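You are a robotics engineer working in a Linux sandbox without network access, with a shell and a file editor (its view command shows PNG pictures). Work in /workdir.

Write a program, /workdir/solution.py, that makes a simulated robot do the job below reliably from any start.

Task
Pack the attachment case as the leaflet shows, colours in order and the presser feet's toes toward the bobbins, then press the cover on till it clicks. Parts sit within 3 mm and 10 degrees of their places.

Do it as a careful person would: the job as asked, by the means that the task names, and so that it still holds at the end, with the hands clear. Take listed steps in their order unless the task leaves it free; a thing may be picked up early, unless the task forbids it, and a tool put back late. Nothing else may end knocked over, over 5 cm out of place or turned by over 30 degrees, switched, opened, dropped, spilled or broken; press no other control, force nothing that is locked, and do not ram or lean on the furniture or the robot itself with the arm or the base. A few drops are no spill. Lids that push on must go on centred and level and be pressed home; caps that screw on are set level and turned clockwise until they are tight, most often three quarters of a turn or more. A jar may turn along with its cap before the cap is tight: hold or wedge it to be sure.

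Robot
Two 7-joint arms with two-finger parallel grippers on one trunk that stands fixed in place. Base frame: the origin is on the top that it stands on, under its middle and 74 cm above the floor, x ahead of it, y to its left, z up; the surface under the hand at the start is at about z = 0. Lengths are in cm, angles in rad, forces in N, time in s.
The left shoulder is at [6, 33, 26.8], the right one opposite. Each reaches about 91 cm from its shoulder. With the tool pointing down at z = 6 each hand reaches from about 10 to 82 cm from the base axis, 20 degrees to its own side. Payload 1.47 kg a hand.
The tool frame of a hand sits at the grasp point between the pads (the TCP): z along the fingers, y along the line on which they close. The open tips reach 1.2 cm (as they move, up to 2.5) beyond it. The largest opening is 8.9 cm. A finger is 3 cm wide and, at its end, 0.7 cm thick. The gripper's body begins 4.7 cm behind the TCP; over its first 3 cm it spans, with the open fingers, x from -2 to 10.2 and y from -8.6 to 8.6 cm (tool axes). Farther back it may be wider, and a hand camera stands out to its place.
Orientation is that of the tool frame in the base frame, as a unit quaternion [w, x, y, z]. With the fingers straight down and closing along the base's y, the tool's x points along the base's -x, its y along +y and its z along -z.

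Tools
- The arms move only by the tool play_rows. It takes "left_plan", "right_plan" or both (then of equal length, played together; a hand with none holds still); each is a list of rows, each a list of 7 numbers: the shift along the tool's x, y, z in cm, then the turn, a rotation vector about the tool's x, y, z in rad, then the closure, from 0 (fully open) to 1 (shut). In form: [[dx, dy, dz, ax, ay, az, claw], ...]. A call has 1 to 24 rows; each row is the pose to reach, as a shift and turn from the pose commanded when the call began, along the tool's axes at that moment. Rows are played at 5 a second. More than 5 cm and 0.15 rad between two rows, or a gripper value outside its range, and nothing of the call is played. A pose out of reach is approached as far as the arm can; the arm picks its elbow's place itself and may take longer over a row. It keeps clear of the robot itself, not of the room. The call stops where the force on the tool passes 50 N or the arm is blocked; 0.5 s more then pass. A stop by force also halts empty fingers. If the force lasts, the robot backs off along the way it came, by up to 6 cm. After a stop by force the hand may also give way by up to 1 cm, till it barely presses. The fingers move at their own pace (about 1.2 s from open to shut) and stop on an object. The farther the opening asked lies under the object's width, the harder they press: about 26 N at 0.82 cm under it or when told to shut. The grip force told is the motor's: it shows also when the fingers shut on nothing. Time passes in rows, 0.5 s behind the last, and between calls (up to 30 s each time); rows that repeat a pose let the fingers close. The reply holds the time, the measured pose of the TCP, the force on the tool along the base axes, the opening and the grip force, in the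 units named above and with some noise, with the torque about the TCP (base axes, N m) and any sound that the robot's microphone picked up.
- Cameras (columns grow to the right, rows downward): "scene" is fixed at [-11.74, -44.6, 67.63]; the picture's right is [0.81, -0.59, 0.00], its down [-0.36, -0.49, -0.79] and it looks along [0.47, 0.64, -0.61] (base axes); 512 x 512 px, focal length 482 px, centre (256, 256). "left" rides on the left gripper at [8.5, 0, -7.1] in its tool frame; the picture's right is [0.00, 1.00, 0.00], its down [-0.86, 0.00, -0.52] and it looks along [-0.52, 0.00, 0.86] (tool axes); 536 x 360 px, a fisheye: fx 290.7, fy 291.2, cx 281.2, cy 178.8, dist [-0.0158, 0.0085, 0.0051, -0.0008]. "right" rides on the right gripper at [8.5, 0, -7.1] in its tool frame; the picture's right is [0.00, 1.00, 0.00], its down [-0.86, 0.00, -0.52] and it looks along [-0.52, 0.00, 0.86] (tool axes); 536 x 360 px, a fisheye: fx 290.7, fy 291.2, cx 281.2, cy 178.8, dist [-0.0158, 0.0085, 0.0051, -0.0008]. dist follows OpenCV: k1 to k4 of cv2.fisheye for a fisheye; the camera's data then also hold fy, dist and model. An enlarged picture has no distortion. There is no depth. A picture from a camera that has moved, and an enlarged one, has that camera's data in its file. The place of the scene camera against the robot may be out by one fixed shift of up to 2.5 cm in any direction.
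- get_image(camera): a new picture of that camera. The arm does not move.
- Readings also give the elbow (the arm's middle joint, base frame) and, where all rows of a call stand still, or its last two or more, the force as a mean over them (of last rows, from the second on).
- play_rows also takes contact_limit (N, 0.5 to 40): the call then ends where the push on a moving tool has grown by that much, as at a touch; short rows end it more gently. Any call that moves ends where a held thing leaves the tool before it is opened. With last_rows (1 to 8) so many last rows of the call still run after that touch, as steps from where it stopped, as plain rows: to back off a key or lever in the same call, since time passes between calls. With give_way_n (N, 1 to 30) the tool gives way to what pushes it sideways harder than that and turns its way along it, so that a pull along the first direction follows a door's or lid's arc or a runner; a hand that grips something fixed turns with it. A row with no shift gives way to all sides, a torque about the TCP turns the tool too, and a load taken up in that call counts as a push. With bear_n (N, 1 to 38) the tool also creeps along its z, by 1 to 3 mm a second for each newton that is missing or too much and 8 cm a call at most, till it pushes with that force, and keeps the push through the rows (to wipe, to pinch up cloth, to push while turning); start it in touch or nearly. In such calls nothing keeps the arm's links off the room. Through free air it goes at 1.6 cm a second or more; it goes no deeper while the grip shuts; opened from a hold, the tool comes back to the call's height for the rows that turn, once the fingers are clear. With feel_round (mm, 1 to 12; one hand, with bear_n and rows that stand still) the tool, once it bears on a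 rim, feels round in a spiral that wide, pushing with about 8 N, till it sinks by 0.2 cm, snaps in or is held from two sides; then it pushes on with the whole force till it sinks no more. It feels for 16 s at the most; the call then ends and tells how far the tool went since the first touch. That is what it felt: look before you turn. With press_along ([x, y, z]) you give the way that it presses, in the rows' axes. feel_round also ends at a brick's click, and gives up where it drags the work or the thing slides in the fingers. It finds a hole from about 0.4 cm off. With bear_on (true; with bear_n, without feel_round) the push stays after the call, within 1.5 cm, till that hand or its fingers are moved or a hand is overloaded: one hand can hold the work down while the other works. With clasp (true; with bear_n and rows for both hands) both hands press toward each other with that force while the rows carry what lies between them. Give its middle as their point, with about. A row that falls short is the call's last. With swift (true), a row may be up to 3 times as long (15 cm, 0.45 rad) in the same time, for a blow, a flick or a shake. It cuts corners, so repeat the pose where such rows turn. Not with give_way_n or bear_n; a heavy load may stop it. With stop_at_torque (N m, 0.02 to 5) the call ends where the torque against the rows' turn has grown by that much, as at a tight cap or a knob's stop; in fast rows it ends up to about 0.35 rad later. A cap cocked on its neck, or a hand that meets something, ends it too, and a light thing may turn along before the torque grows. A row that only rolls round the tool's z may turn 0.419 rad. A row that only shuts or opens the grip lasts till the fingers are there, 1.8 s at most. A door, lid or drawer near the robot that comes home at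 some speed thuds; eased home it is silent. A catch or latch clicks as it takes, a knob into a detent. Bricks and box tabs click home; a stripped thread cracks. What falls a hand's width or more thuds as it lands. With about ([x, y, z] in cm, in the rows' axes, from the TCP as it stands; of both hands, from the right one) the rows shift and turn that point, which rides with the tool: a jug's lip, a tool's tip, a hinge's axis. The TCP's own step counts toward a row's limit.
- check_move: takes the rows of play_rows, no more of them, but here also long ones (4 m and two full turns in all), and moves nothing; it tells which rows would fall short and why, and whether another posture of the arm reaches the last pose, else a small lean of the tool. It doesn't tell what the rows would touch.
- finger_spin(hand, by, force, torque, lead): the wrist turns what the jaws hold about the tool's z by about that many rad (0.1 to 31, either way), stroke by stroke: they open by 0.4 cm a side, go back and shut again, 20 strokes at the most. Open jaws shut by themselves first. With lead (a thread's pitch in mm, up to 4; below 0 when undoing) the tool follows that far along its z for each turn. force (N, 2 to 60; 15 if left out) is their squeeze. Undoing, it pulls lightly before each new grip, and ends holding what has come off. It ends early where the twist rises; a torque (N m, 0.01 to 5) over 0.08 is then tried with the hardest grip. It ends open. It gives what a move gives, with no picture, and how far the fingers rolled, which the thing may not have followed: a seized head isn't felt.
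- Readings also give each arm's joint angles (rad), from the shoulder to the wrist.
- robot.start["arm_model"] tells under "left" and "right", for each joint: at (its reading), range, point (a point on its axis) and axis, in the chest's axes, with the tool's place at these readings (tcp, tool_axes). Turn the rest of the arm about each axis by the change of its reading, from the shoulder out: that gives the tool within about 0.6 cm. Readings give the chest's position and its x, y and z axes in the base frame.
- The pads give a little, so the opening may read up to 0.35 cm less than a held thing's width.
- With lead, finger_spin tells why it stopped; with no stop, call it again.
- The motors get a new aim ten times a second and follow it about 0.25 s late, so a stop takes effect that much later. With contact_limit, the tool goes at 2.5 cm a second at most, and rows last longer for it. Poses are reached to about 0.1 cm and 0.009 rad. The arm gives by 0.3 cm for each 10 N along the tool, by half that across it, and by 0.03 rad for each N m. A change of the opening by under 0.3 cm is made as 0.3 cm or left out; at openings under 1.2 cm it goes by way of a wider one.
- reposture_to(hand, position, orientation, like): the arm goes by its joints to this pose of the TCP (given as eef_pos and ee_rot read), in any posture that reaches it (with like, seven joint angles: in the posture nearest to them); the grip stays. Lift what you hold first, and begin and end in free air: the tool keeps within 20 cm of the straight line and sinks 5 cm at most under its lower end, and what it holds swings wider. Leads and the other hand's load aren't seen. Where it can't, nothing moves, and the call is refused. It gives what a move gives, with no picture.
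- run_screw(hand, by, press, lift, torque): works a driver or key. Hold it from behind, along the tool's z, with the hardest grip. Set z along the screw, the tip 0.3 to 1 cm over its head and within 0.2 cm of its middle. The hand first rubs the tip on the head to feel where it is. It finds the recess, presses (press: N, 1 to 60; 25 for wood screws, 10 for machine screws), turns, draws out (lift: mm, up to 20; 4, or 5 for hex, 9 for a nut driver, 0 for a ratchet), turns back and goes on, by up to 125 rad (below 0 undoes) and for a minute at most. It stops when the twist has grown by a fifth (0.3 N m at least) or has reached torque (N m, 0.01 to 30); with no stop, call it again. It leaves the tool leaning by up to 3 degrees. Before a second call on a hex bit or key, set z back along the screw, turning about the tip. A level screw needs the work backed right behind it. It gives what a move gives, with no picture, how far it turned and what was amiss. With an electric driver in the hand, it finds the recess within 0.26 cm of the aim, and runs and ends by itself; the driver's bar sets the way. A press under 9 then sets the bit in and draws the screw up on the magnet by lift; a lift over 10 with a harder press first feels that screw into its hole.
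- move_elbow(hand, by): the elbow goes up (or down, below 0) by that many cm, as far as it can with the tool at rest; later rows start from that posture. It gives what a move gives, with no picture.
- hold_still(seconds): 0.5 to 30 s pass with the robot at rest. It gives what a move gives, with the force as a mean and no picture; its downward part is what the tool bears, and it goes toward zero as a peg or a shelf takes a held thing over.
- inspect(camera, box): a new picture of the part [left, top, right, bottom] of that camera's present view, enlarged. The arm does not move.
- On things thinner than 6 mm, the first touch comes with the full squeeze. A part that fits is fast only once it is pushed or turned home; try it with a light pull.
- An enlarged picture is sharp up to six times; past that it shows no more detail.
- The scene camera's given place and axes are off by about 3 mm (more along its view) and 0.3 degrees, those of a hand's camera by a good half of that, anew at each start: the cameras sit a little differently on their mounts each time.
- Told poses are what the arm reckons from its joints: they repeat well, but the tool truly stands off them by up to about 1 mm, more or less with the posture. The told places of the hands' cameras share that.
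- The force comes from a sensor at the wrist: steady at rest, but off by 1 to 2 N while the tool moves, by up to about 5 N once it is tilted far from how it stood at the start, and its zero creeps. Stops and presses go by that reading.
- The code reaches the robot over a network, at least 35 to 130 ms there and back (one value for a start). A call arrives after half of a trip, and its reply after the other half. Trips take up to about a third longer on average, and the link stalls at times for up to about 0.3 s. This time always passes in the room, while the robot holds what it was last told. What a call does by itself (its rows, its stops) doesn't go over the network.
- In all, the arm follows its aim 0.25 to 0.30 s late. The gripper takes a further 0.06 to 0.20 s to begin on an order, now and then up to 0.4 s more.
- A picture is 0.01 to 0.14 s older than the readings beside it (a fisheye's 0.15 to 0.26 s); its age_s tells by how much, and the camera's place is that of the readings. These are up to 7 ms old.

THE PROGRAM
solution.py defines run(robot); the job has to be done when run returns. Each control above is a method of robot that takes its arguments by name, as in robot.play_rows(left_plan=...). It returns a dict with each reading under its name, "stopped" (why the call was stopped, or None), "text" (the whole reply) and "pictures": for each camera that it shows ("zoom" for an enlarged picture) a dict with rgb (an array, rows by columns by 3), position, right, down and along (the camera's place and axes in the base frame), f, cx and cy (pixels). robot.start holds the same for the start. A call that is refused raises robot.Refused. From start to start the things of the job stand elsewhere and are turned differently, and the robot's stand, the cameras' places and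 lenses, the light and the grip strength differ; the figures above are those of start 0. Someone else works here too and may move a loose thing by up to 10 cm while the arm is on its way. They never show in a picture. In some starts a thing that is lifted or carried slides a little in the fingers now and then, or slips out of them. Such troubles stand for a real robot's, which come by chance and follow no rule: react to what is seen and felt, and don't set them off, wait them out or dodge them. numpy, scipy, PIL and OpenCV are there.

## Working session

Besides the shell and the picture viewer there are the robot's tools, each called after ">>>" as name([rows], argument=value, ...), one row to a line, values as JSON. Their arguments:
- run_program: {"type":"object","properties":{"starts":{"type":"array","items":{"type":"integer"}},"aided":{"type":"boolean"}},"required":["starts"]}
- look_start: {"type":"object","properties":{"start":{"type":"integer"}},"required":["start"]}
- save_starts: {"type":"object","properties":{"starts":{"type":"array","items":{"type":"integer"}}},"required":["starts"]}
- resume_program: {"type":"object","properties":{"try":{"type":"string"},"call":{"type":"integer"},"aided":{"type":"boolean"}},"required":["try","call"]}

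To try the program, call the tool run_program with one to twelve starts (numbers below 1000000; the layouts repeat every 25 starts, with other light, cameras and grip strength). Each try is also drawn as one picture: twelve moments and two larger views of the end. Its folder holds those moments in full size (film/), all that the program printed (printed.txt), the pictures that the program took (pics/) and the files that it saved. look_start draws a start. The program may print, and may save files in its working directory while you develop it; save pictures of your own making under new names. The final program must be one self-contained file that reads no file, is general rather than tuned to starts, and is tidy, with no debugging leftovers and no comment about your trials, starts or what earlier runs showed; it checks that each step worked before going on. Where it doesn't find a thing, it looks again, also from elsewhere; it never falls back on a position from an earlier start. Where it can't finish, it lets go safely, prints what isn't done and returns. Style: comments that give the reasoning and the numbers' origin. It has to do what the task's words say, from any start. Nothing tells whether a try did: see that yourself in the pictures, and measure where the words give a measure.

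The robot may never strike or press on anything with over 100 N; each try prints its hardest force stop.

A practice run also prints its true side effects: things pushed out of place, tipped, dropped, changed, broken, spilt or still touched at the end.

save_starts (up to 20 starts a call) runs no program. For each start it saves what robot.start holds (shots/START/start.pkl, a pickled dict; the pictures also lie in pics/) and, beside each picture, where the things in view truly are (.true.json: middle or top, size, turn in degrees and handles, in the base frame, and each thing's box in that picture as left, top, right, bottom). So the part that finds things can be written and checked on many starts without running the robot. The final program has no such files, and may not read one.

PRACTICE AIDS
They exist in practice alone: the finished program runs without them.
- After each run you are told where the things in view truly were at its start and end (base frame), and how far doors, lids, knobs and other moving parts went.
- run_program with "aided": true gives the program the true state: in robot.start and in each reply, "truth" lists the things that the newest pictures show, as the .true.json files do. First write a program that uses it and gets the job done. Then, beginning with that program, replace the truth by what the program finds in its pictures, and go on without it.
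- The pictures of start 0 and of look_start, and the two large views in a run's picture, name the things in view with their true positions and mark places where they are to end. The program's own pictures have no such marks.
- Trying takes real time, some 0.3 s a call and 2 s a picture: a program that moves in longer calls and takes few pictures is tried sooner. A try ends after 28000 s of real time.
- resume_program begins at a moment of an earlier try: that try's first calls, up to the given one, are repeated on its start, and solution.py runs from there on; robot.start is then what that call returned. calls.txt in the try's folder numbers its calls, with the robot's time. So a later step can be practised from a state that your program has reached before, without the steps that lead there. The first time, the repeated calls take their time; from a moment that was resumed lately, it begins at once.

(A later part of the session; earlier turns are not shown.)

```bash
cd /workdir && cat src/c_things.py src/d_arm.py
```

```text
# ----------------------------------------------------------------------------
# The things of the job. All sizes are measured from enlarged hand-camera views.
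# ----------------------------------------------------------------------------

FOAM_TOP, POCKET_FLOOR, PEG_TOP, BASE_TOP = 1.57, 1.22, 2.5, 1.0
POCKET_PLAY = 0.06  # between a part and each wall of its pocket


def bobbin_shape():
    shape = Shape(0.1)
    shape.lathe((1.043, 0, SHARP), (1.043, 0.9, SHARP))
    for z, face in ((0, -1), (0.9, 1)):
        shape.ring(0, 0, 0.31, z, (-1, 0), (0, face))
    return shape


def foot_shape(width, length):
    """A sole with a needle slot in its toe (toward -y) and a forked shank near its heel."""
    shape = Shape(0.1)
    y, slot, fork = length / 2 - 0.85, 0.105, 0.175
    shape.block(0, 0, width, length, 0, 0.4, 0.09)
    shape.rim(0, y, 0.8, 1.0, 2.4, EZ, 0.055)
    shape.posts(0, y, 0.8, 1.0, 0.4, 2.4, 0.055)
    shape.box(0, y, 0.8, 1.0, 0.4, 1.5)
    shape.rim(0, y, 0.8, 2 * fork, 1.5, EZ, shows=SHARP)
    for side in (-1, 1):
        shape.box(0, y + side * (0.5 + fork) / 2, 0.8, 0.5 - fork, 1.5, 2.4)
        shape.line((-0.4, y + side * fork, 2.4), (0.4, y + side * fork, 2.4), -side * EY, EZ, shows=SHARP)
        for other in (-1, 1):
            prong = (0.4 * other, y + side * fork)
            shape.line((*prong, 1.5), (*prong, 2.4), -side * EY, other * EX, shows=SHARP)
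            z = 0.2 + 0.2 * other
            shape.line((side * slot, -length / 2, z), (side * slot, -0.21, z), -side * EX, other * EZ, shows=SHARP)
    return shape


def bobbin_case_shape():
    shape = Shape(0.1)
    shape.lathe((1.15, 0.1, SHARP), (1.15, 1.06, OUTLINE), (0.95, 1.36, SHARP))
    shape.block(0, 0, 1.8, 0.5, 1.36, 1.48, 0.04)
    return shape


def pack_shape():
    shape = Shape(0.12)
    shape.block(0, 0, 4.8, 2.2, 0, 1.5, 0.07)
    return shape


def oil_shape():
    shape = Shape(0.12)
    shape.lathe((1.3, 0.1, SHARP), (1.3, 2.4, SHARP), (0.65, 3.0, INNER), (0.65, 3.6, OUTLINE), (0.2, 4.2, SHARP))
    return shape


def guide_shape():
    shape = Shape(0.1)
    shape.block(0, 0, 1.9, 3.4, 0, 0.57, 0.09)
    shape.block(0, 0, 1.2, 2.6, 0.57, 1.6, 0.11)
    return shape


def cover_shape():
    """Of the clear shell only the top's rim shows well, and it hides nothing."""
    shape = Shape(0.5)
    shape.rim(0, 0, 20.16, 13.85, 5.2, EZ, shows=SHARP)
    shape.step = 0.15
    shape.block(0, 0, 6.9, 1.58, 5.2, 7.0, 0.29)
    shape.rim(0, 0, 6.9, 1.58, 5.22, -EZ, 0.29)
    return shape


def leaflet_shape():
    """An A3 card that leans back by 27 degrees, from the middle of its foot; its prop ends 19.3 cm behind."""
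    shape = Shape(1.0)
    top, front = np.array([0, 13.5, 26.5]), unit(np.array([0, -26.5, 13.5]))
    for end, out in ((0 * top, -unit(top)), (top, unit(top))):
        shape.line(end - 21 * EX, end + 21 * EX, front, out, shows=SHARP)
    for side in (-1, 1):
        shape.line(side * 21 * EX, top + side * 21 * EX, front, side * EX, shows=SHARP)
    return shape


def leaflet_body():
    """The leaflet as a stair of boxes, 0.3 cm too large for the error of its pose."""
    shape = Shape(1.0)
    for z in np.arange(0, 27, 1.5):
        front = z * 13.5 / 26.5 - 0.3
        shape.box(0, (front + 19.6) / 2, 42.6, 19.6 - front, z, z + 1.5)
    return shape


def case_shape(parts):
    """The case with the edges of those seats that are still empty."""
    shape = Shape(0.5)
    shape.block(0, 0, 21, 14.6, 0, BASE_TOP, 0.12)
    shape.rim(0, 0, 19.6, 13.2, FOAM_TOP, EZ, shows=OUTLINE)
    shape.step = 0.25
    for part in (part for part in parts if not part.packed):
        x, y, _ = part.seat[:3, 3]
        half = np.array(part.shape.solids[0][3:5]) + POCKET_PLAY
        if part.on_peg:
            shape.ring(x, y, 0.157, PEG_TOP, (1, 1), (0, 1))
            continue
        # A pale floor shows against the dark foam: up to the near rim, and to the foot of the far wall.
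        for z, shows in ((FOAM_TOP, OUTLINE), (POCKET_FLOOR, INNER)):
            if part.round:
                shape.ring(x, y, half[0], z, (-1, 0), (0, 1), shows)
            else:
                shape.rim(x, y, *2 * half, z, EZ, hole=True, shows=shows)
    return shape


class Part:
    """A thing of the job, and what is known of where it is: its pose T, or None.

    seat: its place in the case's frame (x to the robot's right, y away from it).
    alike: the turn about z after which it looks the same; 0 for any.
    holds: (direction in which the jaws may close, width there); 'None' is any direction.
    pinch: the point between the fingertips, in its own frame.
    hue: of its colour, in degrees; None for bare metal and black.
    shown: how far toward the camera it is held from the fingers' middle, lest they hide it.
    """

    def __init__(self, name, shape, seat, alike, holds, pinch, hue=None, shown=0.0):
        self.name, self.shape, self.body, self.seat = name, shape, shape, pose(seat)
        self.alike, self.holds, self.pinch, self.hue, self.shown = alike, holds, np.array(pinch, float), hue, shown
        self.round = any(direction is None for direction, _ in holds)
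        self.on_peg = seat[2] == FOAM_TOP  # bobbins: they have no upside
        self.lettered = name.endswith("pack")
        self.T, self.merit, self.packed = None, 0.0, False
        self.last_seen, self.steps, self.failed = None, 0, []

    @property
    def middle(self):
        return np.mean(self.body.bounds, 0)

    @property
    def place(self):
        return apply(self.T, self.middle)

    @property
    def standing(self):
        return lean_of(self.T) < 0.06

    def lose(self):
        self.last_seen = self.last_seen if self.T is None else self.place
        self.T, self.merit, self.packed = None, 0.0, False

    def aligned(self, T, like):
        """Of the poses that look the same as T, the one whose yaw is nearest to that of like."""
        turn = yaw_of(inverse(T) @ like)
        return T @ pose(turn=(self.alike * round(turn / self.alike) if self.alike else turn) * EZ)


def job_parts():
    """The parts in the leaflet's order, with the seats that it shows for them."""
    parts = []
    for i, (colour, hue) in enumerate((("red", 0), ("yellow", 50), ("green", 140), ("blue", 220))):
        parts.append(Part(colour + " bobbin", bobbin_shape(), (-7.5 + 3.6 * i, -4.5, FOAM_TOP), 0,
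                          [(None, 2.1)], (0, 0, 0.2), hue))
    for name, x, size, hue in (("zip", -7.7, (1.1, 3.6), None), ("gliding", -4.1, (1.6, 3.0), None),
                               ("hemming", -0.5, (2.2, 2.5), 42)):
        parts.append(Part(name + " foot", foot_shape(*size), (x, -0.2, POCKET_FLOOR), 2 * PI,
                          [(PI / 2, 1.0), (0, 0.8)], (0, size[1] / 2 - 0.85, 0.9), hue, 0.8))
    for y in (-4.3, -0.3):
        parts.append(Part("bobbin case", bobbin_case_shape(), (7.4, y, POCKET_FLOOR), PI,
                          [(None, 2.3)], (0, 0, 0.5)))
    for colour, x, hue in (("orange", -6.4, 25), ("purple", -0.2, 290)):
        parts.append(Part(colour + " needle pack", pack_shape(), (x, 4.4, POCKET_FLOOR), PI,
                          [(PI / 2, 2.2), (0, 4.8)], (0, 0, 0.55), hue))
    parts.append(Part("oil bottle", oil_shape(), (7.0, 4.0, POCKET_FLOOR), 0, [(None, 2.6)], (0, 0, 0.7), 50))
    parts.append(Part("seam guide", guide_shape(), (3.4, -0.2, POCKET_FLOOR), PI,
                      [(0, 1.2), (PI / 2, 2.6)], (0, 0, 0.75), None, 0.7))
    return parts


def job_cover():
    cover = Part("cover", cover_shape(), (0, 0, BASE_TOP), PI, [(PI / 2, 1.6), (0, 6.9)], (0, 0, 5.4), 220)
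    cover.body = Shape(1)
    cover.body.box(0, 0, 20.4, 14, 0, 5.2)
    cover.body.box(0, 0, 6.9, 1.6, 5.2, 7.0)
    return cover


def job_case(parts):
    case = Part("case", Shape(1), (0, 0, 0), 2 * PI, [], (0, 0, 0))
    case.body.box(0, 0, 21, 14.6, 0, BASE_TOP)
    case.body.box(0, 0, 19.6, 13.2, BASE_TOP, FOAM_TOP)
    for part in parts:
        if part.on_peg:
            case.body.cone(*part.seat[:2, 3], 0.27, 0.27, FOAM_TOP, PEG_TOP)
    return case


def tip_reach(gap):
    """How far the fingertips reach beyond the TCP: they swing on 5.5 cm links, 1.24 when open."""
    return 1.24 + np.sqrt(5.5 ** 2 - (gap / 2 - 0.9) ** 2) - 4.204


def gripper_shape(gap):
    """Fingertips, fingers, knuckles, body and camera in the tool frame."""
    shape, tip = Shape(1), tip_reach(gap)
    for side in (-1, 1):
        for width, thick, z0, z1 in ((3, 0.75, tip - 1.25, tip), (3, 1.4, tip - 4, tip - 1.25), (3.4, 4.2, -4.7, tip - 4)):
            shape.box(0, side * (gap + thick) / 2, width, thick, z0, z1)
    shape.box(0, 0, 7, 10.4, -12, -4.7)
    return shape


# ----------------------------------------------------------------------------
# An arm with its hand and camera
# ----------------------------------------------------------------------------

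OPEN = 8.9
# The hand camera in the tool frame, as described: it looks 31 degrees in toward the fingers.
MOUNT = pose((8.5, 0, -7.1), (0, -0.5428, 0)) @ pose(turn=(0, 0, PI / 2))
# Kept from the joints' stops (rad): at one the robot would swing its elbow out, except at the elbow's own.
OFF_STOPS = np.array([0.12, 0.12, 0.12, 0.06, 0.12, 0.12, 0.12])
WANDER = 0.6  # rad of the third joint at which a long move halts to raise the elbow again


class Mishap(Exception):
    """A step did not work out; the job looks again and goes on from what it then sees."""


def hand_pose(position, yaw, tilt=0.0):
    """Fingers down, the camera looking toward yaw; a tilt of 0.54 turns its view straight down."""
    return upright(*position, yaw) @ pose(turn=(0, PI + tilt, 0))


def heading(T):
    """The yaw of hand_pose: the line on which the jaws close stays about level."""
    return np.arctan2(-T[0, 1], T[1, 1])


def backed(T, cm):
    return T @ pose((0, 0, -cm))


class Arm:
    def __init__(self, robot, name):
        self.robot, self.name = robot, name
        model, chest = robot.start["arm_model"][name], np.array(robot.start["chest position"])
        self.pivots, self.axes = np.array(model["point"]) + chest, np.array(model["axis"])
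        self.zero, self.limits = np.array(model["at"]), np.array(model["range"]).T
        # With the third joint past a quarter turn, the elbow would fold over to its other side.
        self.limits[:, 2] = -1.7, 1.7
        self.home = pose(model["tcp"] + chest)
        self.home[:3, :3] = Rotation.from_matrix(np.transpose(model["tool_axes"])).as_matrix()
        self.shoulder = self.pivots[0]
        self.side = np.sign(self.shoulder[1])
        self.mount, self.calibrated, self.parked = MOUNT, False, False
        self.asked, self.heard = OPEN, ""
        self.read(robot.start)

    def ask(self, control, **arguments):
        try:
            return getattr(self.robot, control)(**arguments)
        except self.robot.Refused as refusal:
            raise Mishap(f"{control} was refused: {refusal}") from refusal

    def read(self, reply):
        w, x, y, z = reply[self.name + "_ee_rot"]
        self.T = pose(reply[self.name + "_eef_pos"], Rotation.from_quat([x, y, z, w]).as_rotvec())
        self.joints = np.array(reply[self.name + "_joint angles"])
        self.gap = reply[self.name + "_finger_gap"]
        self.force = np.array(reply[self.name + "_contact_force"])
        self.stopped = reply["stopped"]
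        self.heard += str(reply.get("heard") or "")
        self.time = reply["time"]  # DBG
        if (self.stopped and "as was asked" not in self.stopped) or reply.get("heard"): log(self.name, "STOP", self.stopped, "HEARD", reply.get("heard"), "at", self.T[:3, 3].round(2), "gap", self.gap, "F", self.force)  # DBG

    def chain(self, joints):
        """The tool's pose and the joints' pivots and axes at these joint angles."""
        R, shift = np.eye(3), np.zeros(3)
        pivots, axes = np.empty((7, 3)), np.empty((7, 3))
        for i, angle in enumerate(joints - self.zero):
            pivots[i], axes[i] = R @ self.pivots[i] + shift, R @ self.axes[i]
            R = R @ cv2.Rodrigues(self.axes[i] * angle)[0]
            shift = pivots[i] - R @ self.pivots[i]
        T = pose(shift)
        T[:3, :3] = R
        return T @ self.home, pivots, axes

    def solve(self, joints, goal, rounds=5, free=1):
        """The joint angles at a nearby goal, or None. Like the robot, it moves the (free) joints least."""
        # A joint that starts close to its stop may stay that close.
        low = np.minimum(self.limits[0] + OFF_STOPS, joints - 0.02)
        high = np.maximum(self.limits[1] - OFF_STOPS, joints + 0.02)
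        for _ in range(rounds):
            T, pivots, axes = self.chain(joints)
            # 30 cm, about a link's length, weigh as much as one rad.
            error = np.r_[(goal - T)[:3, 3] / 30, cv2.Rodrigues(goal[:3, :3] @ T[:3, :3].T)[0].ravel()]
            if norm(error) < 0.003:
                return joints if ((low < joints) & (joints < high)).all() else None
            J = np.vstack([np.cross(axes, T[:3, 3] - pivots).T / 30, axes.T]) * free
            step = J.T @ np.linalg.solve(J @ J.T + 1e-4 * np.eye(6), error)
            joints = joints + step / max(abs(step).max() / 0.3, 1)
        return None

    def posture(self, T):
        """The joint angles at T with the elbow at its highest, where the third joint is at 0; or None."""
        guess = np.array([-self.side * self.bearing(T), 0, 0, 2.0, 0, 1.0, self.side * self.twist(T)])
        return self.solve(np.clip(guess, -2.9, 2.9), T, 20, np.arange(7) != 2)

    def raise_elbow(self):
        """Left to itself the elbow wanders aside. At its highest it is in line with the hand, away from walls."""
        if abs(self.joints[2]) > 0.25:
            before = self.joints  # DBG
            self.read(self.ask("move_elbow", hand=self.name, by=20))
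            log("elbow", self.name, before, self.joints[:3])  # DBG

    def links(self, joints):
        """Middles of balls that, 7 cm in radius, take in the arm from shoulder to flange."""
        _, pivots, axes = self.chain(joints)
        bend = pivots[4] + axes[4] * (axes[4] @ (pivots[3] - pivots[4]))
        knots = (pivots[1], pivots[2], pivots[3], bend, pivots[4], pivots[6])
        return np.vstack([np.linspace(a, b, n) for a, b, n in zip(knots, knots[1:], (5, 2, 2, 7, 3))])

    def bearing(self, T):
        return np.arctan2(T[1, 3] - self.shoulder[1], T[0, 3] - self.shoulder[0])

    def twist(self, T):
        """About the last joint's angle: 0 with the camera on the far side, at its stop near pi."""
        return wrap(heading(T) - self.bearing(T) - PI)

    def over(self, point, twist, tilt):
        return hand_pose(point, self.bearing(pose(point)) + PI + twist, tilt)

    def aimed(self, point, twist, tilt, distance):
        """A pose from which the camera has a point in the middle of its picture."""
        T = self.over(point, twist, tilt)
        return shifted(T, point - apply(T @ MOUNT, distance * EZ))

    def rows(self, poses):
        closure = float(np.clip(1 - self.asked / OPEN, 0, 1))
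        rows, last = [], np.zeros(3)
        for T in poses:
            step = inverse(self.T) @ T
            turn = turn_of(step)
            # Past half a circle the vector would flip, and the robot would turn the other way round.
            last = min(turn, turn - 2 * PI * unit(turn), key=lambda v: norm(v - last))
            rows.append([*map(float, (*step[:3, 3], *last)), closure])
        return {self.name + "_plan": rows}

    def play(self, poses, **options):
        """Runs through the poses, a row each; returns why it was stopped, or None."""
        # 20 rows a call keep a call's turn under half a circle.
        for start in range(0, len(poses), 20):
            lead_in = between(self.T, poses[start], 4.9, 0.145)
            if len(lead_in) > 2:
                raise Mishap("the arm fell short of its way")
            self.read(self.ask("play_rows", **self.rows(lead_in + poses[start + 1:start + 20]), **options))
            if self.stopped:
                return self.stopped
        return None

    def follow(self, poses):
        """A move through free air; a row at rest at its end lets the arm settle."""
        if self.play(poses + poses[-1:]):
            raise Mishap("the move was stopped: " + self.stopped)
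        if norm((self.T - poses[-1])[:3, 3]) > 0.6:
            raise Mishap("the arm fell short of its goal")

    def sweep(self, poses):
        """A long move, in legs after each of which the elbow is raised."""
        while poses:
            joints, rows = self.joints, 0
            while rows < len(poses) and (rows < 4 or joints is None or abs(joints[2]) < WANDER):
                joints, rows = joints if joints is None else self.solve(joints, poses[rows]), rows + 1
            self.follow(poses[:rows])
            poses = poses[rows:]
            if poses:
                self.raise_elbow()

    def go(self, goal, cm=1.5):
        self.follow(between(self.T, goal, cm))

    def land(self, goal):
        """Arrives within 0.2 mm. The robot ignores a last 1 mm or 0.009 rad, so the last row is longer."""
        near = shifted(goal, 0.3 * EZ) @ pose(turn=(0, 0, 0.025))
        self.follow(between(self.T, near, 1.5) + [goal, goal])

    def feel(self, goal, cm, newtons):
        """Goes toward goal in rows of so many cm; returns whether a push of so many newtons stopped it."""
        return bool(self.play(between(self.T, goal, cm) + [goal], contact_limit=newtons))

    def set_gap(self, gap):
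        self.asked = min(gap, OPEN)
        self.play([self.T] * 3)

    def would_follow(self, *legs):
        """Asks the robot, which knows its reach and its own body best; it takes 24 rows."""
        picks = [leg[i] for leg in legs for i in np.unique(np.linspace(0, len(leg) - 1, 11).astype(int))]
        try:
            reply = self.ask("check_move", **self.rows(picks))
        except Mishap:
            return False
        if "every row is in reach" not in reply["text"]: log("check", reply["text"][:300])  # DBG
        return "fall short" not in reply["text"]

    def view(self, picture):
        # The told camera pose is off by more than the tool's pose with the mount behind it.
        view = View(picture, self.T @ self.mount, [(gripper_shape(self.gap), self.T)])
        keep(self, view)  # DBG
        return view

    def look(self):
        return self.view(self.ask("get_image", camera=self.name)["pictures"][self.name])

    def zoom(self, point, radius):
        """An enlarged picture of a ball round a point, as far as the camera has it in view."""
        whole = View(self.robot.start["pictures"][self.name], self.T @ self.mount)
        middle, half = whole.pixels(point), radius * whole.scale_at(point)
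        size = np.array(whole.image.shape[1::-1]) - 1
        middle = np.clip(middle, 4, size - 4)
        box = np.r_[np.maximum(middle - half, 0), np.minimum(middle + half, size)]
        return self.view(self.ask("inspect", camera=self.name, box=[int(v) for v in box])["pictures"]["zoom"])
```

```bash
cd /workdir && cat src/e_room.py
```

```text
# ----------------------------------------------------------------------------
# The room, and ways through it
# ----------------------------------------------------------------------------

LINK = 8.5  # kept free round the arm's middle line: 7 cm of housing and 1.5 to spare
ROW = 2.5  # cm a row in transit, which is 12 cm a second
CLEAR = 8.5  # fingertips this high pass over all that is loose; the cover is the tallest, with 7 cm
TALL = 27.0  # the leaflet's height; whatever else stands on the table is taken to be as tall
HIGH = 36.0  # a TCP this high clears it, wherever it stands
CELL, CORNER, CELLS = 0.5, np.array([-20, -110]), (240, 440)  # the grid of all maps; x runs down the rows


def cell_of(points):
    index = np.rint((points[..., :2] - CORNER) / CELL).astype(int)
    return np.clip(index[..., 0], 0, CELLS[0] - 1), np.clip(index[..., 1], 0, CELLS[1] - 1)


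def cell_points(z):
    rows, columns = np.indices(CELLS)
    return np.dstack([rows * CELL + CORNER[0], columns * CELL + CORNER[1], np.full(CELLS, z)])


def disc(radius):
    n = round(radius / CELL)
    return (np.hypot(*np.mgrid[-n:n + 1, -n:n + 1]) < n + 0.5).astype(np.uint8)


def opened(mask, radius):
    """The parts of a map's mask that hold a disc of this radius."""
    return cv2.morphologyEx(mask.astype(np.uint8), cv2.MORPH_OPEN, disc(radius)) > 0


def stand_shape():
    """The robot's own fixed parts: the mast with its plate, and the arms' columns."""
    shape = Shape(1)
    shape.cone(0, 0, 4.9, 4.9, 0, 7)
    shape.box(-3, 0, 18.6, 5, 0, 9.3)
    shape.box(-5, 0, 14.6, 5, 9.3, 60)
    for y in (-33, 33):
        shape.cone(6, y, 6.4, 6.4, 0, 18)
        shape.cone(6, y, 9.5, 9.5, 18, 34)
    return shape


@lru_cache(maxsize=None)
def hand_points(gap, step):
    """Points on the hand, its camera and the wrist, at most step apart on the fingers."""
    bulk = Shape(1)
    bulk.box(7, 0, 7, 8, -10.5, -5.7)
    bulk.cone(0, 0, 5, 5, -22, -13)
    fingers = gripper_shape(gap).skin(step)
    coarse = gripper_shape(gap).skin(1.4)
    return np.vstack([fingers[fingers[:, 2] > -2], coarse[coarse[:, 2] <= -2], bulk.skin(1.8)])


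def heights_of(bodies, margin):
    """A map of the highest of the (shape, pose) pairs within margin of each cell."""
    heights = np.zeros(CELLS, np.float32)
    solids = [apply(T, corners) for shape, T in bodies for corners in shape.corners()]
    for solid in sorted(solids, key=lambda points: points[:, 2].max()):
        hull = cv2.convexHull(np.stack(cell_of(solid)[::-1], 1).astype(np.int32))
        cv2.fillConvexPoly(heights, hull, float(solid[:, 2].max()))
    return cv2.dilate(heights, disc(margin))


def distances(body, points):
    """Distance of each point from a (shape, pose) pair, up to 2 cm."""
    shape, T = body
    local, result = apply(inverse(T), points), np.full(points.shape[:-1], 2.0)
    near = ((local > shape.bounds[0] - 2) & (local < shape.bounds[1] + 2)).all(-1)
    if near.any():
        result[near] = np.minimum(shape.distance(local[near]), 2.0)
    return result


def apply_each(poses, points):
    return points @ poses[:, :3, :3].transpose(0, 2, 1) + poses[:, None, :3, 3]


def rows_through(knots):
    legs = [between(a, b, 1.4 * ROW, 0.14) for a, b in zip(knots, knots[1:]) if abs(a - b).max() > 0.002]
    return sum(legs, []) or knots[-1:]


def level_way(arm, start, joints, goal, bow, turning):
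    """Poses a row apart on a line bowed sideways by bow; the wrist turns in the given part of it."""
    t = np.linspace(0, 1, 41)
    a, b = start[:3, 3], goal[:3, 3]
    # A hand that only turns on the spot bows toward or away from the robot.
    aside = unit(np.cross(EZ, b - a + 0.5 * EY))
    points = a + np.outer(t, b - a) + bow * np.outer(np.sin(PI * t), aside)
    # The last joint tells which way round the wrist stands; it can't pass through pi.
    twist = arm.side * joints[6] + wrap(arm.twist(start) - arm.side * joints[6])
    done = np.interp(t, turning, (0, 1))
    bearing = np.unwrap(np.arctan2(*(points - arm.shoulder)[:, 1::-1].T))
    yaw = bearing + PI + twist + done * (arm.twist(goal) - twist)
    leans = [turn_of(inverse(hand_pose(a, heading(T))) @ T) for T in (start, goal)]
    lean = leans[0] + np.outer(done, leans[1] - leans[0])
    turn = np.hypot(np.diff(yaw), norm(np.diff(lean, axis=0)))
    rows = np.r_[0, np.cumsum(np.maximum(norm(np.diff(points, axis=0)) / ROW, turn / 0.13) + 1e-6)]
    at = np.linspace(0, rows[-1], int(rows[-1]) + 2)
    samples = np.array([np.interp(at, rows, column) for column in np.c_[points, yaw, lean].T]).T
    return np.array([hand_pose(s[:3], s[3]) @ pose(turn=s[4:]) for s in samples])


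class Room:
    def __init__(self, arms, things):
        self.arms, self.things = arms, things
        self.stand, self.leaflet, self.clutter = [(stand_shape(), np.eye(4))], [], []
        self.seen, self.bare = np.zeros(CELLS, bool), np.zeros(CELLS, bool)
        # Walls may stand just beyond what the arms now take up, until table is seen farther out.
        taken = np.vstack([self.balls(arm, arm.joints) for arm in arms])
        self.low, self.high = taken[:, :2].min(0) - LINK, taken[:, :2].max(0) + LINK
        self.low[0] = -np.inf

    @staticmethod
    def balls(arm, joints):
        """The arm's links, and two more balls for the hand."""
        return np.vstack([arm.links(joints), apply(arm.chain(joints)[0], [(3, 0, -8), (0, 0, -3)])])

    def other(self, arm):
        return next(a for a in self.arms if a is not arm)

    def fixed(self):
        return self.stand + self.leaflet + self.clutter

    def loose(self, but=()):
        return [(thing.body, thing.T) for thing in self.things if thing.T is not None and thing not in but]

    def within_walls(self, points):
        """Distance of each point from the nearest wall."""
        return np.minimum(points[..., :2] - self.low, self.high - points[..., :2]).min(-1)

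    def take_in(self, chart):
        """Moves the walls out to the table's visible edge, less 3 cm of green glow on their feet."""
        self.seen |= chart.seen
        self.bare |= chart.table
        table = chart.main_table()[:, :2]
        if len(table):
            self.low, self.high = np.minimum(self.low, table.min(0) + 3), np.maximum(self.high, table.max(0) - 3)

    def mark_clutter(self):
        """Boxes over all that is larger than a part, was never seen as table, and isn't a known thing."""
        self.clutter, points, shape = [], cell_points(0), Shape(1)
        # Seen from above at a slant, a known thing hides up to 7 cm of table round it.
        self.bare |= heights_of(self.fixed() + self.loose(), 7) > 0
        # Behind x = 15 the robot's own body is in the pictures, and the table ends.
        unknown = opened(self.seen & ~self.bare & (self.within_walls(points) > 0) & (points[..., 0] > 15), 4)
        for row in range(0, CELLS[0], 8):
            ends = np.flatnonzero(np.diff(np.r_[0, unknown[row:row + 8].any(0), 0])) * CELL + CORNER[1]
            for y0, y1 in ends.reshape(-1, 2):
                shape.box((row + 4) * CELL + CORNER[0], (y0 + y1) / 2, 8 * CELL, y1 - y0, 0, TALL)
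        self.clutter = [(shape, np.eye(4))] if shape.solids else []
        log("clutter", len(shape.solids), shape.solids and shape.bounds)  # DBG

    def clearances(self, points, but):
        """Least distance of the points from the walls and from each body, up to 2 cm."""
        return np.array([min(self.within_walls(points).min(), 2.0)]
                        + [distances(body, points).min() for body in self.fixed() + self.loose(but)])

    def elbow_room(self, arm, postures, alone):
        """Least distance of the arm's middle line from the walls, the table, the other arm and each tall thing.

        If it is to be alone, only the other arm's shoulder counts: the rest can get out of the way.
        """
        balls, other = np.array([self.balls(arm, joints) for joints in postures]), self.other(arm)
        links, others = balls[:, :-2], self.balls(other, other.joints)[:1 if alone else None]
        # The last five balls are the wrist and the hand, which are slimmer than the arm.
        apart = norm(balls[..., None, :] - others).min((0, 2)) - np.where(np.arange(balls.shape[1]) < balls.shape[1] - 5, 7, 4.5)
        gaps = [self.within_walls(links).min(), links[..., 2].min() - 1.5, apart.min()]
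        return np.array(gaps + [shape.distance(apply(inverse(T), links)).min() for shape, T in self.leaflet + self.clutter])

    def posture(self, arm, T):
        """The arm's joint angles at T, if it reaches there and has room; else None."""
        joints = arm.posture(T)
        return joints if joints is not None and self.elbow_room(arm, [joints], True).min() >= LINK else None

    def rollout(self, arm, joints, poses, alone=False):
        """The joint angles after the poses; None if the arm can't follow or would come near something."""
        postures = [joints]
        for T in poses:
            joints = arm.solve(postures[-1], T)
            if joints is None:
                self.why = ("ik", len(postures), len(poses), postures[-1].round(2))  # DBG
                return None
            postures.append(joints)
            if abs(joints[2]) > WANDER and (raised := arm.posture(T)) is not None:
                postures.append(raised)
        # An arm that is close to something to begin with may need a little of its spare to get away.
        least = np.minimum(self.elbow_room(arm, postures[:1], alone) - 0.7, LINK)
        self.why = ("room", self.elbow_room(arm, postures, alone).round(1), least.round(1))  # DBG
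        return postures[-1] if (self.elbow_room(arm, postures, alone) >= least).all() else None

    def route(self, arm, start, joints, goal, points, floor, but=(), alone=False):
        """The poses of a way from start to goal and the joint angles at its end, or None.

        The hand's and its load's points stay above floor, and 1 cm above the loose things that they
        pass over. Of the bowed ways and the timings of the wrist's turn the shortest and lowest wins.
        """
        heights = np.maximum(heights_of(self.loose(but), 1.5) + 1.0, floor)
        ways = []
        for bow, turning in product((0, 7, -7, 15, -15, 26, -26), ((0, 1), (0, 0.35), (0.65, 1), (0.35, 0.65))):
            poses = level_way(arm, start, joints, goal, bow, turning)
            placed = apply_each(poses, points)
            lack = np.maximum((heights[cell_of(placed)] - placed[..., 2]).max(1), 0)
            for least in (0, 10, 28):
                # The arm lags by a row or two and cuts corners, so it rises that much sooner.
                lift = maximum_filter1d(np.maximum(lack, least - placed[..., 2].min(1)), 5, mode="nearest")
                if least == 0 or least > max(floor, placed[..., 2].min()):
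                    ways.append((len(poses) + 0.15 * lift.sum() + lift.max(), poses, lift))
        ways = (rows_through([start, *(shifted(T, z * EZ) for T, z in zip(poses, lift)), goal])
                for _, poses, lift in sorted(ways, key=first))
        for rows in islice((rows for rows in ways if self.hand_passes([start] + rows, points, but)), 10):
            end = self.rollout(arm, joints, rows, alone)
            if end is not None:
                return rows, end
            log("rollout failed", self.why)  # DBG
        log("no route", arm.name, start[:3, 3].round(1), goal[:3, 3].round(1), joints)  # DBG
        return None

    def hand_passes(self, poses, points, but):
        """Whether the points keep 1 cm from walls and fixed things; less only near an end that is closer."""
        poses = np.array(poses)
        placed = apply_each(poses, points)
        free = np.min([self.within_walls(placed)] + [distances(body, placed) for body in self.fixed()], axis=(0, 2))
        ends = [free[i] - 0.1 + 0.1 * norm(poses[:, :3, 3] - poses[i, :3, 3]) for i in (0, -1)]
        if (free < np.minimum(np.minimum(*ends), 1.0)).any():
            return False
        # The last rows come down among the loose things.
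        return all(distances(body, placed[-3:]).min() > 0.1 for body in self.loose(but))

    def rise(self, arm):
        """Takes an empty hand out from among the things, so that it can open and turn freely."""
        lack = CLEAR - apply(arm.T, hand_points(round(arm.gap, 1), 1.0))[:, 2].min()
        if lack > 0.3:
            arm.go(shifted(arm.T, lack * EZ), ROW)

    def travel(self, arm, goal, floor=CLEAR):
        """Takes an empty hand, wide open, to goal if there is a way."""
        self.rise(arm)
        arm.raise_elbow()
        way = self.route(arm, arm.T, arm.joints, goal, hand_points(OPEN, 1.0), floor)
        if way is None or not arm.would_follow(way[0]):
            return False
        arm.asked, arm.parked = OPEN, False
        arm.sweep(way[0])
        return True

    def park(self, arm):
        """Out of the other arm's way, as far to its own side as the walls allow."""
        # A hand that is high up makes the elbow lean back; by a near wall it has to stay low.
        places = product(arm.side * np.array([1.0, 0.6, 0.2, -0.1, -0.4]), ((40, HIGH), (38, 14), (30, 14)))
        for bearing, (reach, z) in () if arm.parked else places:
            T = arm.over(arm.shoulder * (1, 1, 0) + (reach * np.cos(bearing), reach * np.sin(bearing), z), 0, 0)
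            if self.posture(arm, T) is not None and self.travel(arm, T):
                arm.raise_elbow()
                log("parked", arm.name, bearing, reach, z)  # DBG
                break
        arm.parked = True
```

```bash
cd /workdir && cat src/f_find.py
```

```text
# ----------------------------------------------------------------------------
# Finding things in a picture
# ----------------------------------------------------------------------------

def tints(rgb):
    """Greenness, blueness and brightness as logarithms, so that shade changes only the last."""
    r, g, b = np.moveaxis(np.log(np.asarray(rgb, np.float32) + 3), -1, 0)
    return np.stack([g - (r + b) / 2, b - r, (r + g + b) / 3], -1)


def blurred(image, cm):
    return cv2.GaussianBlur(image.astype(np.float32), (0, 0), cm / CELL)


def peaks(points, strength, least):
    """The points of a map's peaks that are 2.5 cm apart or more, the strongest first."""
    top = (strength == cv2.dilate(strength, disc(2.5))) & (strength > least)
    return list(points[top][np.argsort(-strength[top])])


def silhouette(shape, T, view, grow=0.0):
    """The pixels that a posed shape covers, grown by so many cm."""
    mask = np.zeros(view.image.shape[:2], np.uint8)
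    for corners in shape.corners():
        cv2.fillConvexPoly(mask, cv2.convexHull(np.rint(view.pixels(apply(T, corners))).astype(np.int32)), 1)
    if grow:
        return cv2.distanceTransform(1 - mask, cv2.DIST_L2, 3) <= grow * view.scale_at(T[:3, 3])
    return mask > 0


class Chart:
    """A picture laid out on the grid, as if all it shows were at height z."""

    def __init__(self, view, z=0.0):
        self.view, self.points = view, cell_points(z)
        self.uv, ray = view.pixels(self.points).astype(np.float32), self.points - view.eye
        # Beyond 63 degrees from the vertical, things hide each other and smear out.
        self.seen = view.inside(self.uv, 3) & (norm(ray[..., :2]) < -2 * ray[..., 2])
        self.seen[self.seen] = view.sees(self.points[self.seen])
        self.tint = tints(self.laid_out(view.smooth))
        # The table is the commonest green: 0.06 to 0.13 of greenness, by light and camera.
        soft = blurred(self.tint, 0.6)
        greenish = soft[self.seen & (abs(soft[..., 0] - 0.11) < 0.07)]
        self.green = np.median(greenish, 0) if len(greenish) > 50 else np.array([0.1, 0, 4.5])
        self.table = self.seen & (norm((soft - self.green) / (0.04, 0.09, 0.7)) < 1)

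    def laid_out(self, image):
        return cv2.remap(image.astype(np.float32), self.uv, None, cv2.INTER_LINEAR)

    @cached_property
    def oddness(self):
        """How unlike the bare table round it each cell is (1 is clearly so), and how much of that there is."""
        bare = opened(self.table, 1.0)
        for _ in range(2):
            weight = blurred(bare, 2.0)
            around = blurred(self.tint * bare[..., None], 2.0) / (weight[..., None] + 1e-6)
            # These spreads are some three times the grain's and the soft shadows'.
            odd = norm((self.tint - around) / (0.05, 0.08, 0.17))
            bare &= odd < 1
        return odd, weight

    def empty_at(self, point):
        near = norm(self.points[..., :2] - point[:2]) < 1.2
        return (self.table & (self.oddness[0] < 0.7))[near].all()

    def specks(self, known):
        """Where something of a part's size lies on the table, other than the known (shape, pose) pairs."""
        odd, weight = self.oddness
        foreign = cv2.morphologyEx(((odd > 1) | (weight < 0.02) | ~self.seen).astype(np.uint8), cv2.MORPH_CLOSE, disc(0.5))
        # What holds a disc of 6 cm is too large for a part.
        explained = cv2.dilate(opened(foreign, 3.0).astype(np.uint8), disc(0.5)) > 0
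        for shape, T in known:
            explained |= self.laid_out(silhouette(shape, T, self.view, 0.6)) > 0.5
        strength = blurred(np.clip(odd - 0.6, 0, 1.5) * ~explained * self.seen, 0.7)
        return [point for point in peaks(self.points, strength, 0.3) if weight[cell_of(point)] > 0.15]

    def main_table(self):
        """The points of the largest stretch of bare table."""
        _, labels = cv2.connectedComponents(opened(self.table, 2.0).astype(np.uint8))
        sizes = np.bincount(labels[labels > 0], minlength=2)
        return self.points[labels == sizes[1:].argmax() + 1]


def match(evidence, weights, size, yaws):
    """Score and pose at which a pattern of weights(x, y) suits a map best; a full match scores 1."""
    n = round(size / CELL)
    x, y = np.mgrid[-n:n + 1, -n:n + 1] * CELL
    found = []
    for yaw in yaws:
        c, s = np.cos(yaw), np.sin(yaw)
        pattern = weights(c * x + s * y, c * y - s * x).astype(np.float32)
        score = cv2.filter2D(evidence.astype(np.float32), -1, pattern / abs(pattern).sum(), borderType=cv2.BORDER_CONSTANT)
        i, j = np.unravel_index(score.argmax(), CELLS)
        found.append((score[i, j], upright(*CORNER + np.array([i, j]) * CELL, 0, yaw)))
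    return max(found, key=first)


def within(x, y, width, length):
    return (abs(x) < width / 2) & (abs(y) < length / 2)


def spot_case(view, parts):
    """Score and rough pose of the case: dark foam on lighter table, broken by its pockets."""
    def weights(x, y):
        local = np.dstack([x, y, np.full_like(x, 1.8)])
        pockets = np.any([p.shape.distance(apply(inverse(p.seat), local)) < 0 for p in parts if not p.on_peg], 0)
        return 2.0 * within(x, y, 21, 14.6) - within(x, y, 24, 17.6) - 2.0 * pockets

    chart = Chart(view, FOAM_TOP)
    dark = np.clip((chart.green[2] - 0.35 - chart.tint[..., 2]) / 0.2, -1, 1) * chart.seen
    return match(dark, weights, 15, np.arange(72) * PI / 36)


def spot_cover(view):
    """Score and rough pose of the cover: a bar 0.6 bluer than the table, amid a shell 0.1 bluer."""
    def weights(x, y):
        return 6.0 * within(x, y, 7, 1.6) - (within(x, y, 12, 9) & ~within(x, y, 9, 4))

    chart = Chart(view, 6.5)
    _, blue, bright = np.moveaxis(blurred(chart.tint - chart.green, 0.3), -1, 0)
    evidence = 1.0 * (blue > 0.3) - ((abs(blue - 0.11) < 0.07) & (bright > -0.4))
    return match(evidence * chart.seen, weights, 8, np.arange(24) * PI / 24)


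def spot_leaflet(charts, where):
    """Score and pose of the leaflet, from the line on which its face meets the table."""
    def weights(x, y):
        return (1.0 * within(x, y - 1.25, 42, 2) - within(x, y + 1.25, 42, 2)
                - 4.0 * within(abs(x) - 23, y - 1.25, 3, 2))

    paper = [c.seen & ~c.table & (c.tint[..., 2] > c.green[2] - 0.25) for c in charts]
    evidence = sum(1.0 * p - c.table for p, c in zip(paper, charts)) / np.maximum(sum(c.seen for c in charts), 1)
    score, T = match(evidence * where, weights, 26, np.arange(144) * PI / 72)
    for reach in (1.5, 0.6):
        T = fit(leaflet_shape(), T, [chart.view for chart in charts], (0.5, 0.3, 0.01, 1e-4, 1e-4, 0.01), reach)
    return score, T


def strays(view, case, parts):
    """Where something lies on the case that is neither foam, pocket, peg nor a packed part."""
    def slab(part, z, more):
        kind, _, _, a, b, _, _ = part.shape.solids[0]
        shape = Shape(1)
        shape.solids.append((kind, 0, 0, a + more, b + more, z, z))
        return silhouette(shape, case @ part.seat, view)

    top, peg = Shape(1), Shape(1)
    top.box(0, 0, 19.2, 12.8, FOAM_TOP, FOAM_TOP)
    peg.cone(0, 0, 0.45, 0.45, 0, 1.1)
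    foam, depth = silhouette(top, case, view), FOAM_TOP - POCKET_FLOOR
    floors, free = np.zeros_like(foam), np.ones_like(foam)
    for part in parts:
        if part.packed:
            free &= ~silhouette(part.shape, case @ part.seat, view, 0.25)
        if part.on_peg:
            foam &= ~silhouette(peg, case @ part.seat, view)
        else:
            foam &= ~slab(part, depth, 0.25)
            floors |= slab(part, 0, -0.1) & slab(part, depth, -0.1)
    tint, odd = tints(view.smooth), np.zeros(foam.shape, np.float32)
    # The spreads are three times the grain's, which is coarser on the dark foam.
    for region, spread in ((foam & free, (0.1, 0.2, 0.45)), (floors & free, (0.08, 0.14, 0.5))):
        if region.any():
            odd[region] = np.clip(norm((tint[region] - np.median(tint[region], 0)) / spread) - 0.7, 0, 1)
    chart = Chart(view, FOAM_TOP + 0.6)
    odd = chart.laid_out(cv2.GaussianBlur(odd, (0, 0), 0.6 * view.scale_at(case[:3, 3])))
    return peaks(chart.points, odd * chart.seen, 0.15)


def hued(view, hue):
    """The pixels within 28 degrees of a hue; for None, those of bare metal or black."""
    h, saturation, value = cv2.split(cv2.cvtColor(view.smooth / 255, cv2.COLOR_RGB2HSV))
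    # Table and metal stay under 0.2 of saturation, the coloured parts over 0.3; black is too grainy to tell.
    coloured = (saturation > 0.25) & (value > 0.12)
    return ~coloured if hue is None else coloured & (abs((h - hue + 180) % 360 - 180) < 28)


def merit(part, T, view):
    """How well a picture shows a part at T: the support of its edges, if it has the right colour."""
    covered = silhouette(part.shape, T, view)
    share = hued(view, part.hue)[covered].mean() if covered.any() else 0
    return support(part.shape, T, view) * min(1, share / (0.85 if part.hue is None else 0.15)) ** 2


def lettering_suits(part, T, view):
    """Whether a pack shows letters on its top and on no other long face; its edges don't tell the faces apart."""
    for face in (EZ, -EZ, EY, -EY):
        line = apply(T, part.middle + face * np.ptp(part.shape.bounds, axis=0) / 2 + np.linspace(-1.7, 1.7, 70)[:, None] * EX)
        seen = view.sees(line)
        if (T[:3, :3] @ face) @ unit(view.eye - line[35]) > 0.3 and seen.sum() > 30:
            shade = np.log(view.sample(view.pixels(line)[None])[0].min(1) + 3)
            # Along a face's middle the shade ripples by 0.17 or more with letters, by under 0.08 without.
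            if (abs(shade - gaussian_filter1d(shade, 6))[seen].mean() > 0.12) != (face[2] > 0):
                return False
    return True


def locate(part, view, rough, span):
    """Merit and pose of a part that rests as at rough, but up to span away and, if it stands, turned any way."""
    def spun(T, yaws):
        return [turned(T, apply(T, part.middle), yaw * EZ) for yaw in yaws]

    stands = lean_of(rough) < 0.06
    coarse = np.arange(0, max(part.alike, 0.1) - 0.01, PI / 12) if stands else [0]
    fine = np.linspace(-0.15, 0.15, 7) if part.alike or not stands else [0]
    found = []
    for _, T in scan(part.shape, spun(rough, coarse), view, span, 0.14)[:3]:
        T = scan(part.shape, spun(T, fine), view, 0.25, 0.05)[0][1]
        T = fit(part.shape, T, [view], (0.1, 0.1, 0.02, 0.002, 0.002, max(fine) + 0.002), 0.06, pose(apply(T, part.middle)))
        found.append((merit(part, T, view), T))
    return max(found, key=first)


@lru_cache(maxsize=None)
def stances(part, propped):
    """The ways a part can lie on a level top: on the faces of its hull or, propped on something, any way up."""
    hull = ConvexHull(part.shape.hull)
    a, b, c = np.moveaxis(hull.points[hull.simplices], 1, 0)
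    downs = hull.equations[np.argsort(-norm(np.cross(b - a, c - a))), :3]
    if propped:
        # Steps of the golden angle spread 60 directions evenly over the sphere.
        z, angle = np.linspace(-0.98, 0.98, 60), 2.4 * np.arange(60)
        downs = np.vstack([downs, np.c_[np.sqrt(1 - z * z) * np.cos(angle), np.sqrt(1 - z * z) * np.sin(angle), z]])
    if part.round:
        downs = np.c_[norm(downs[:, :2]), 0 * downs[:, 0], -abs(downs[:, 2]) if part.on_peg else downs[:, 2]]
    elif part.alike == PI:
        downs = downs * np.where(downs[:, :1] + 0.3 * downs[:, 1:2] < 0, (-1, -1, 1), 1)
    kept = []
    for down in downs:
        if all(down @ other < np.cos(0.25) for other in kept):
            kept.append(down)
    turns = [unit(np.cross(down, -EZ) + 1e-9 * EY) * np.arccos(np.clip(-down[2], -1, 1)) for down in kept]
    poses = [pose(turn=turn) @ pose(-part.middle) for turn in turns]
    return [shifted(T, -part.shape.lowest(T) * EZ) for T in poses]


def tumbled(part, views, near, floor, propped=False):
    """Merit and pose of a part that lies any way up on a floor of about that height, within 1.5 cm of near."""
    found = []
    for view in views:
        guesses = [scan(part.shape, [upright(*near[:2], floor, yaw) @ stance for yaw in np.arange(24) * PI / 12], view, 1.5, 0.16)[:2]
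                   for stance in stances(part, propped)]
        for _, T in sorted(sum(guesses, []), key=first, reverse=True)[:12]:
            sight = unit(apply(T, part.middle) - view.eye)
            # One picture leaves the distance open, and with it the floor's height; a second one tells it.
            for other in (other for other in views if other is not view):
                T = scan(part.shape, [T], other, 1.8, 0.1, [sight])[0][1]
            spread = (0.15, 0.15, 0.15 if len(views) > 1 else 0.05, 0.12, 0.12, 0.15)
            for reach in (0.2, 0.08):
                T = fit(part.shape, T, views, spread, reach, pose(apply(T, part.middle)))
            score = np.mean([merit(part, T, v) * (1 if not part.lettered or lettering_suits(part, T, v) else 0.6) for v in views])
            found.append((score * (part.shape.lowest(T) > -0.4), T))
    return max(found, key=first)


def refine(shape, rough, view, span, turn):
    """Support and pose of a large flat thing that is within span (cm) and turn (rad) of rough."""
    poses = [rough @ pose(turn=angle * EZ) for angle in np.linspace(-turn, turn, 2 * round(turn / 0.03) + 1)]
    fits = [fit(shape, T, [view], (0.5, 0.5, 0.4, 0.01, 0.01, 0.03), 0.25)
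            for T in [rough] + [T for _, T in scan(shape, poses, view, span, 0.15)[:2]]]
    return max(((support(shape, T, view), T) for T in fits), key=first)
```

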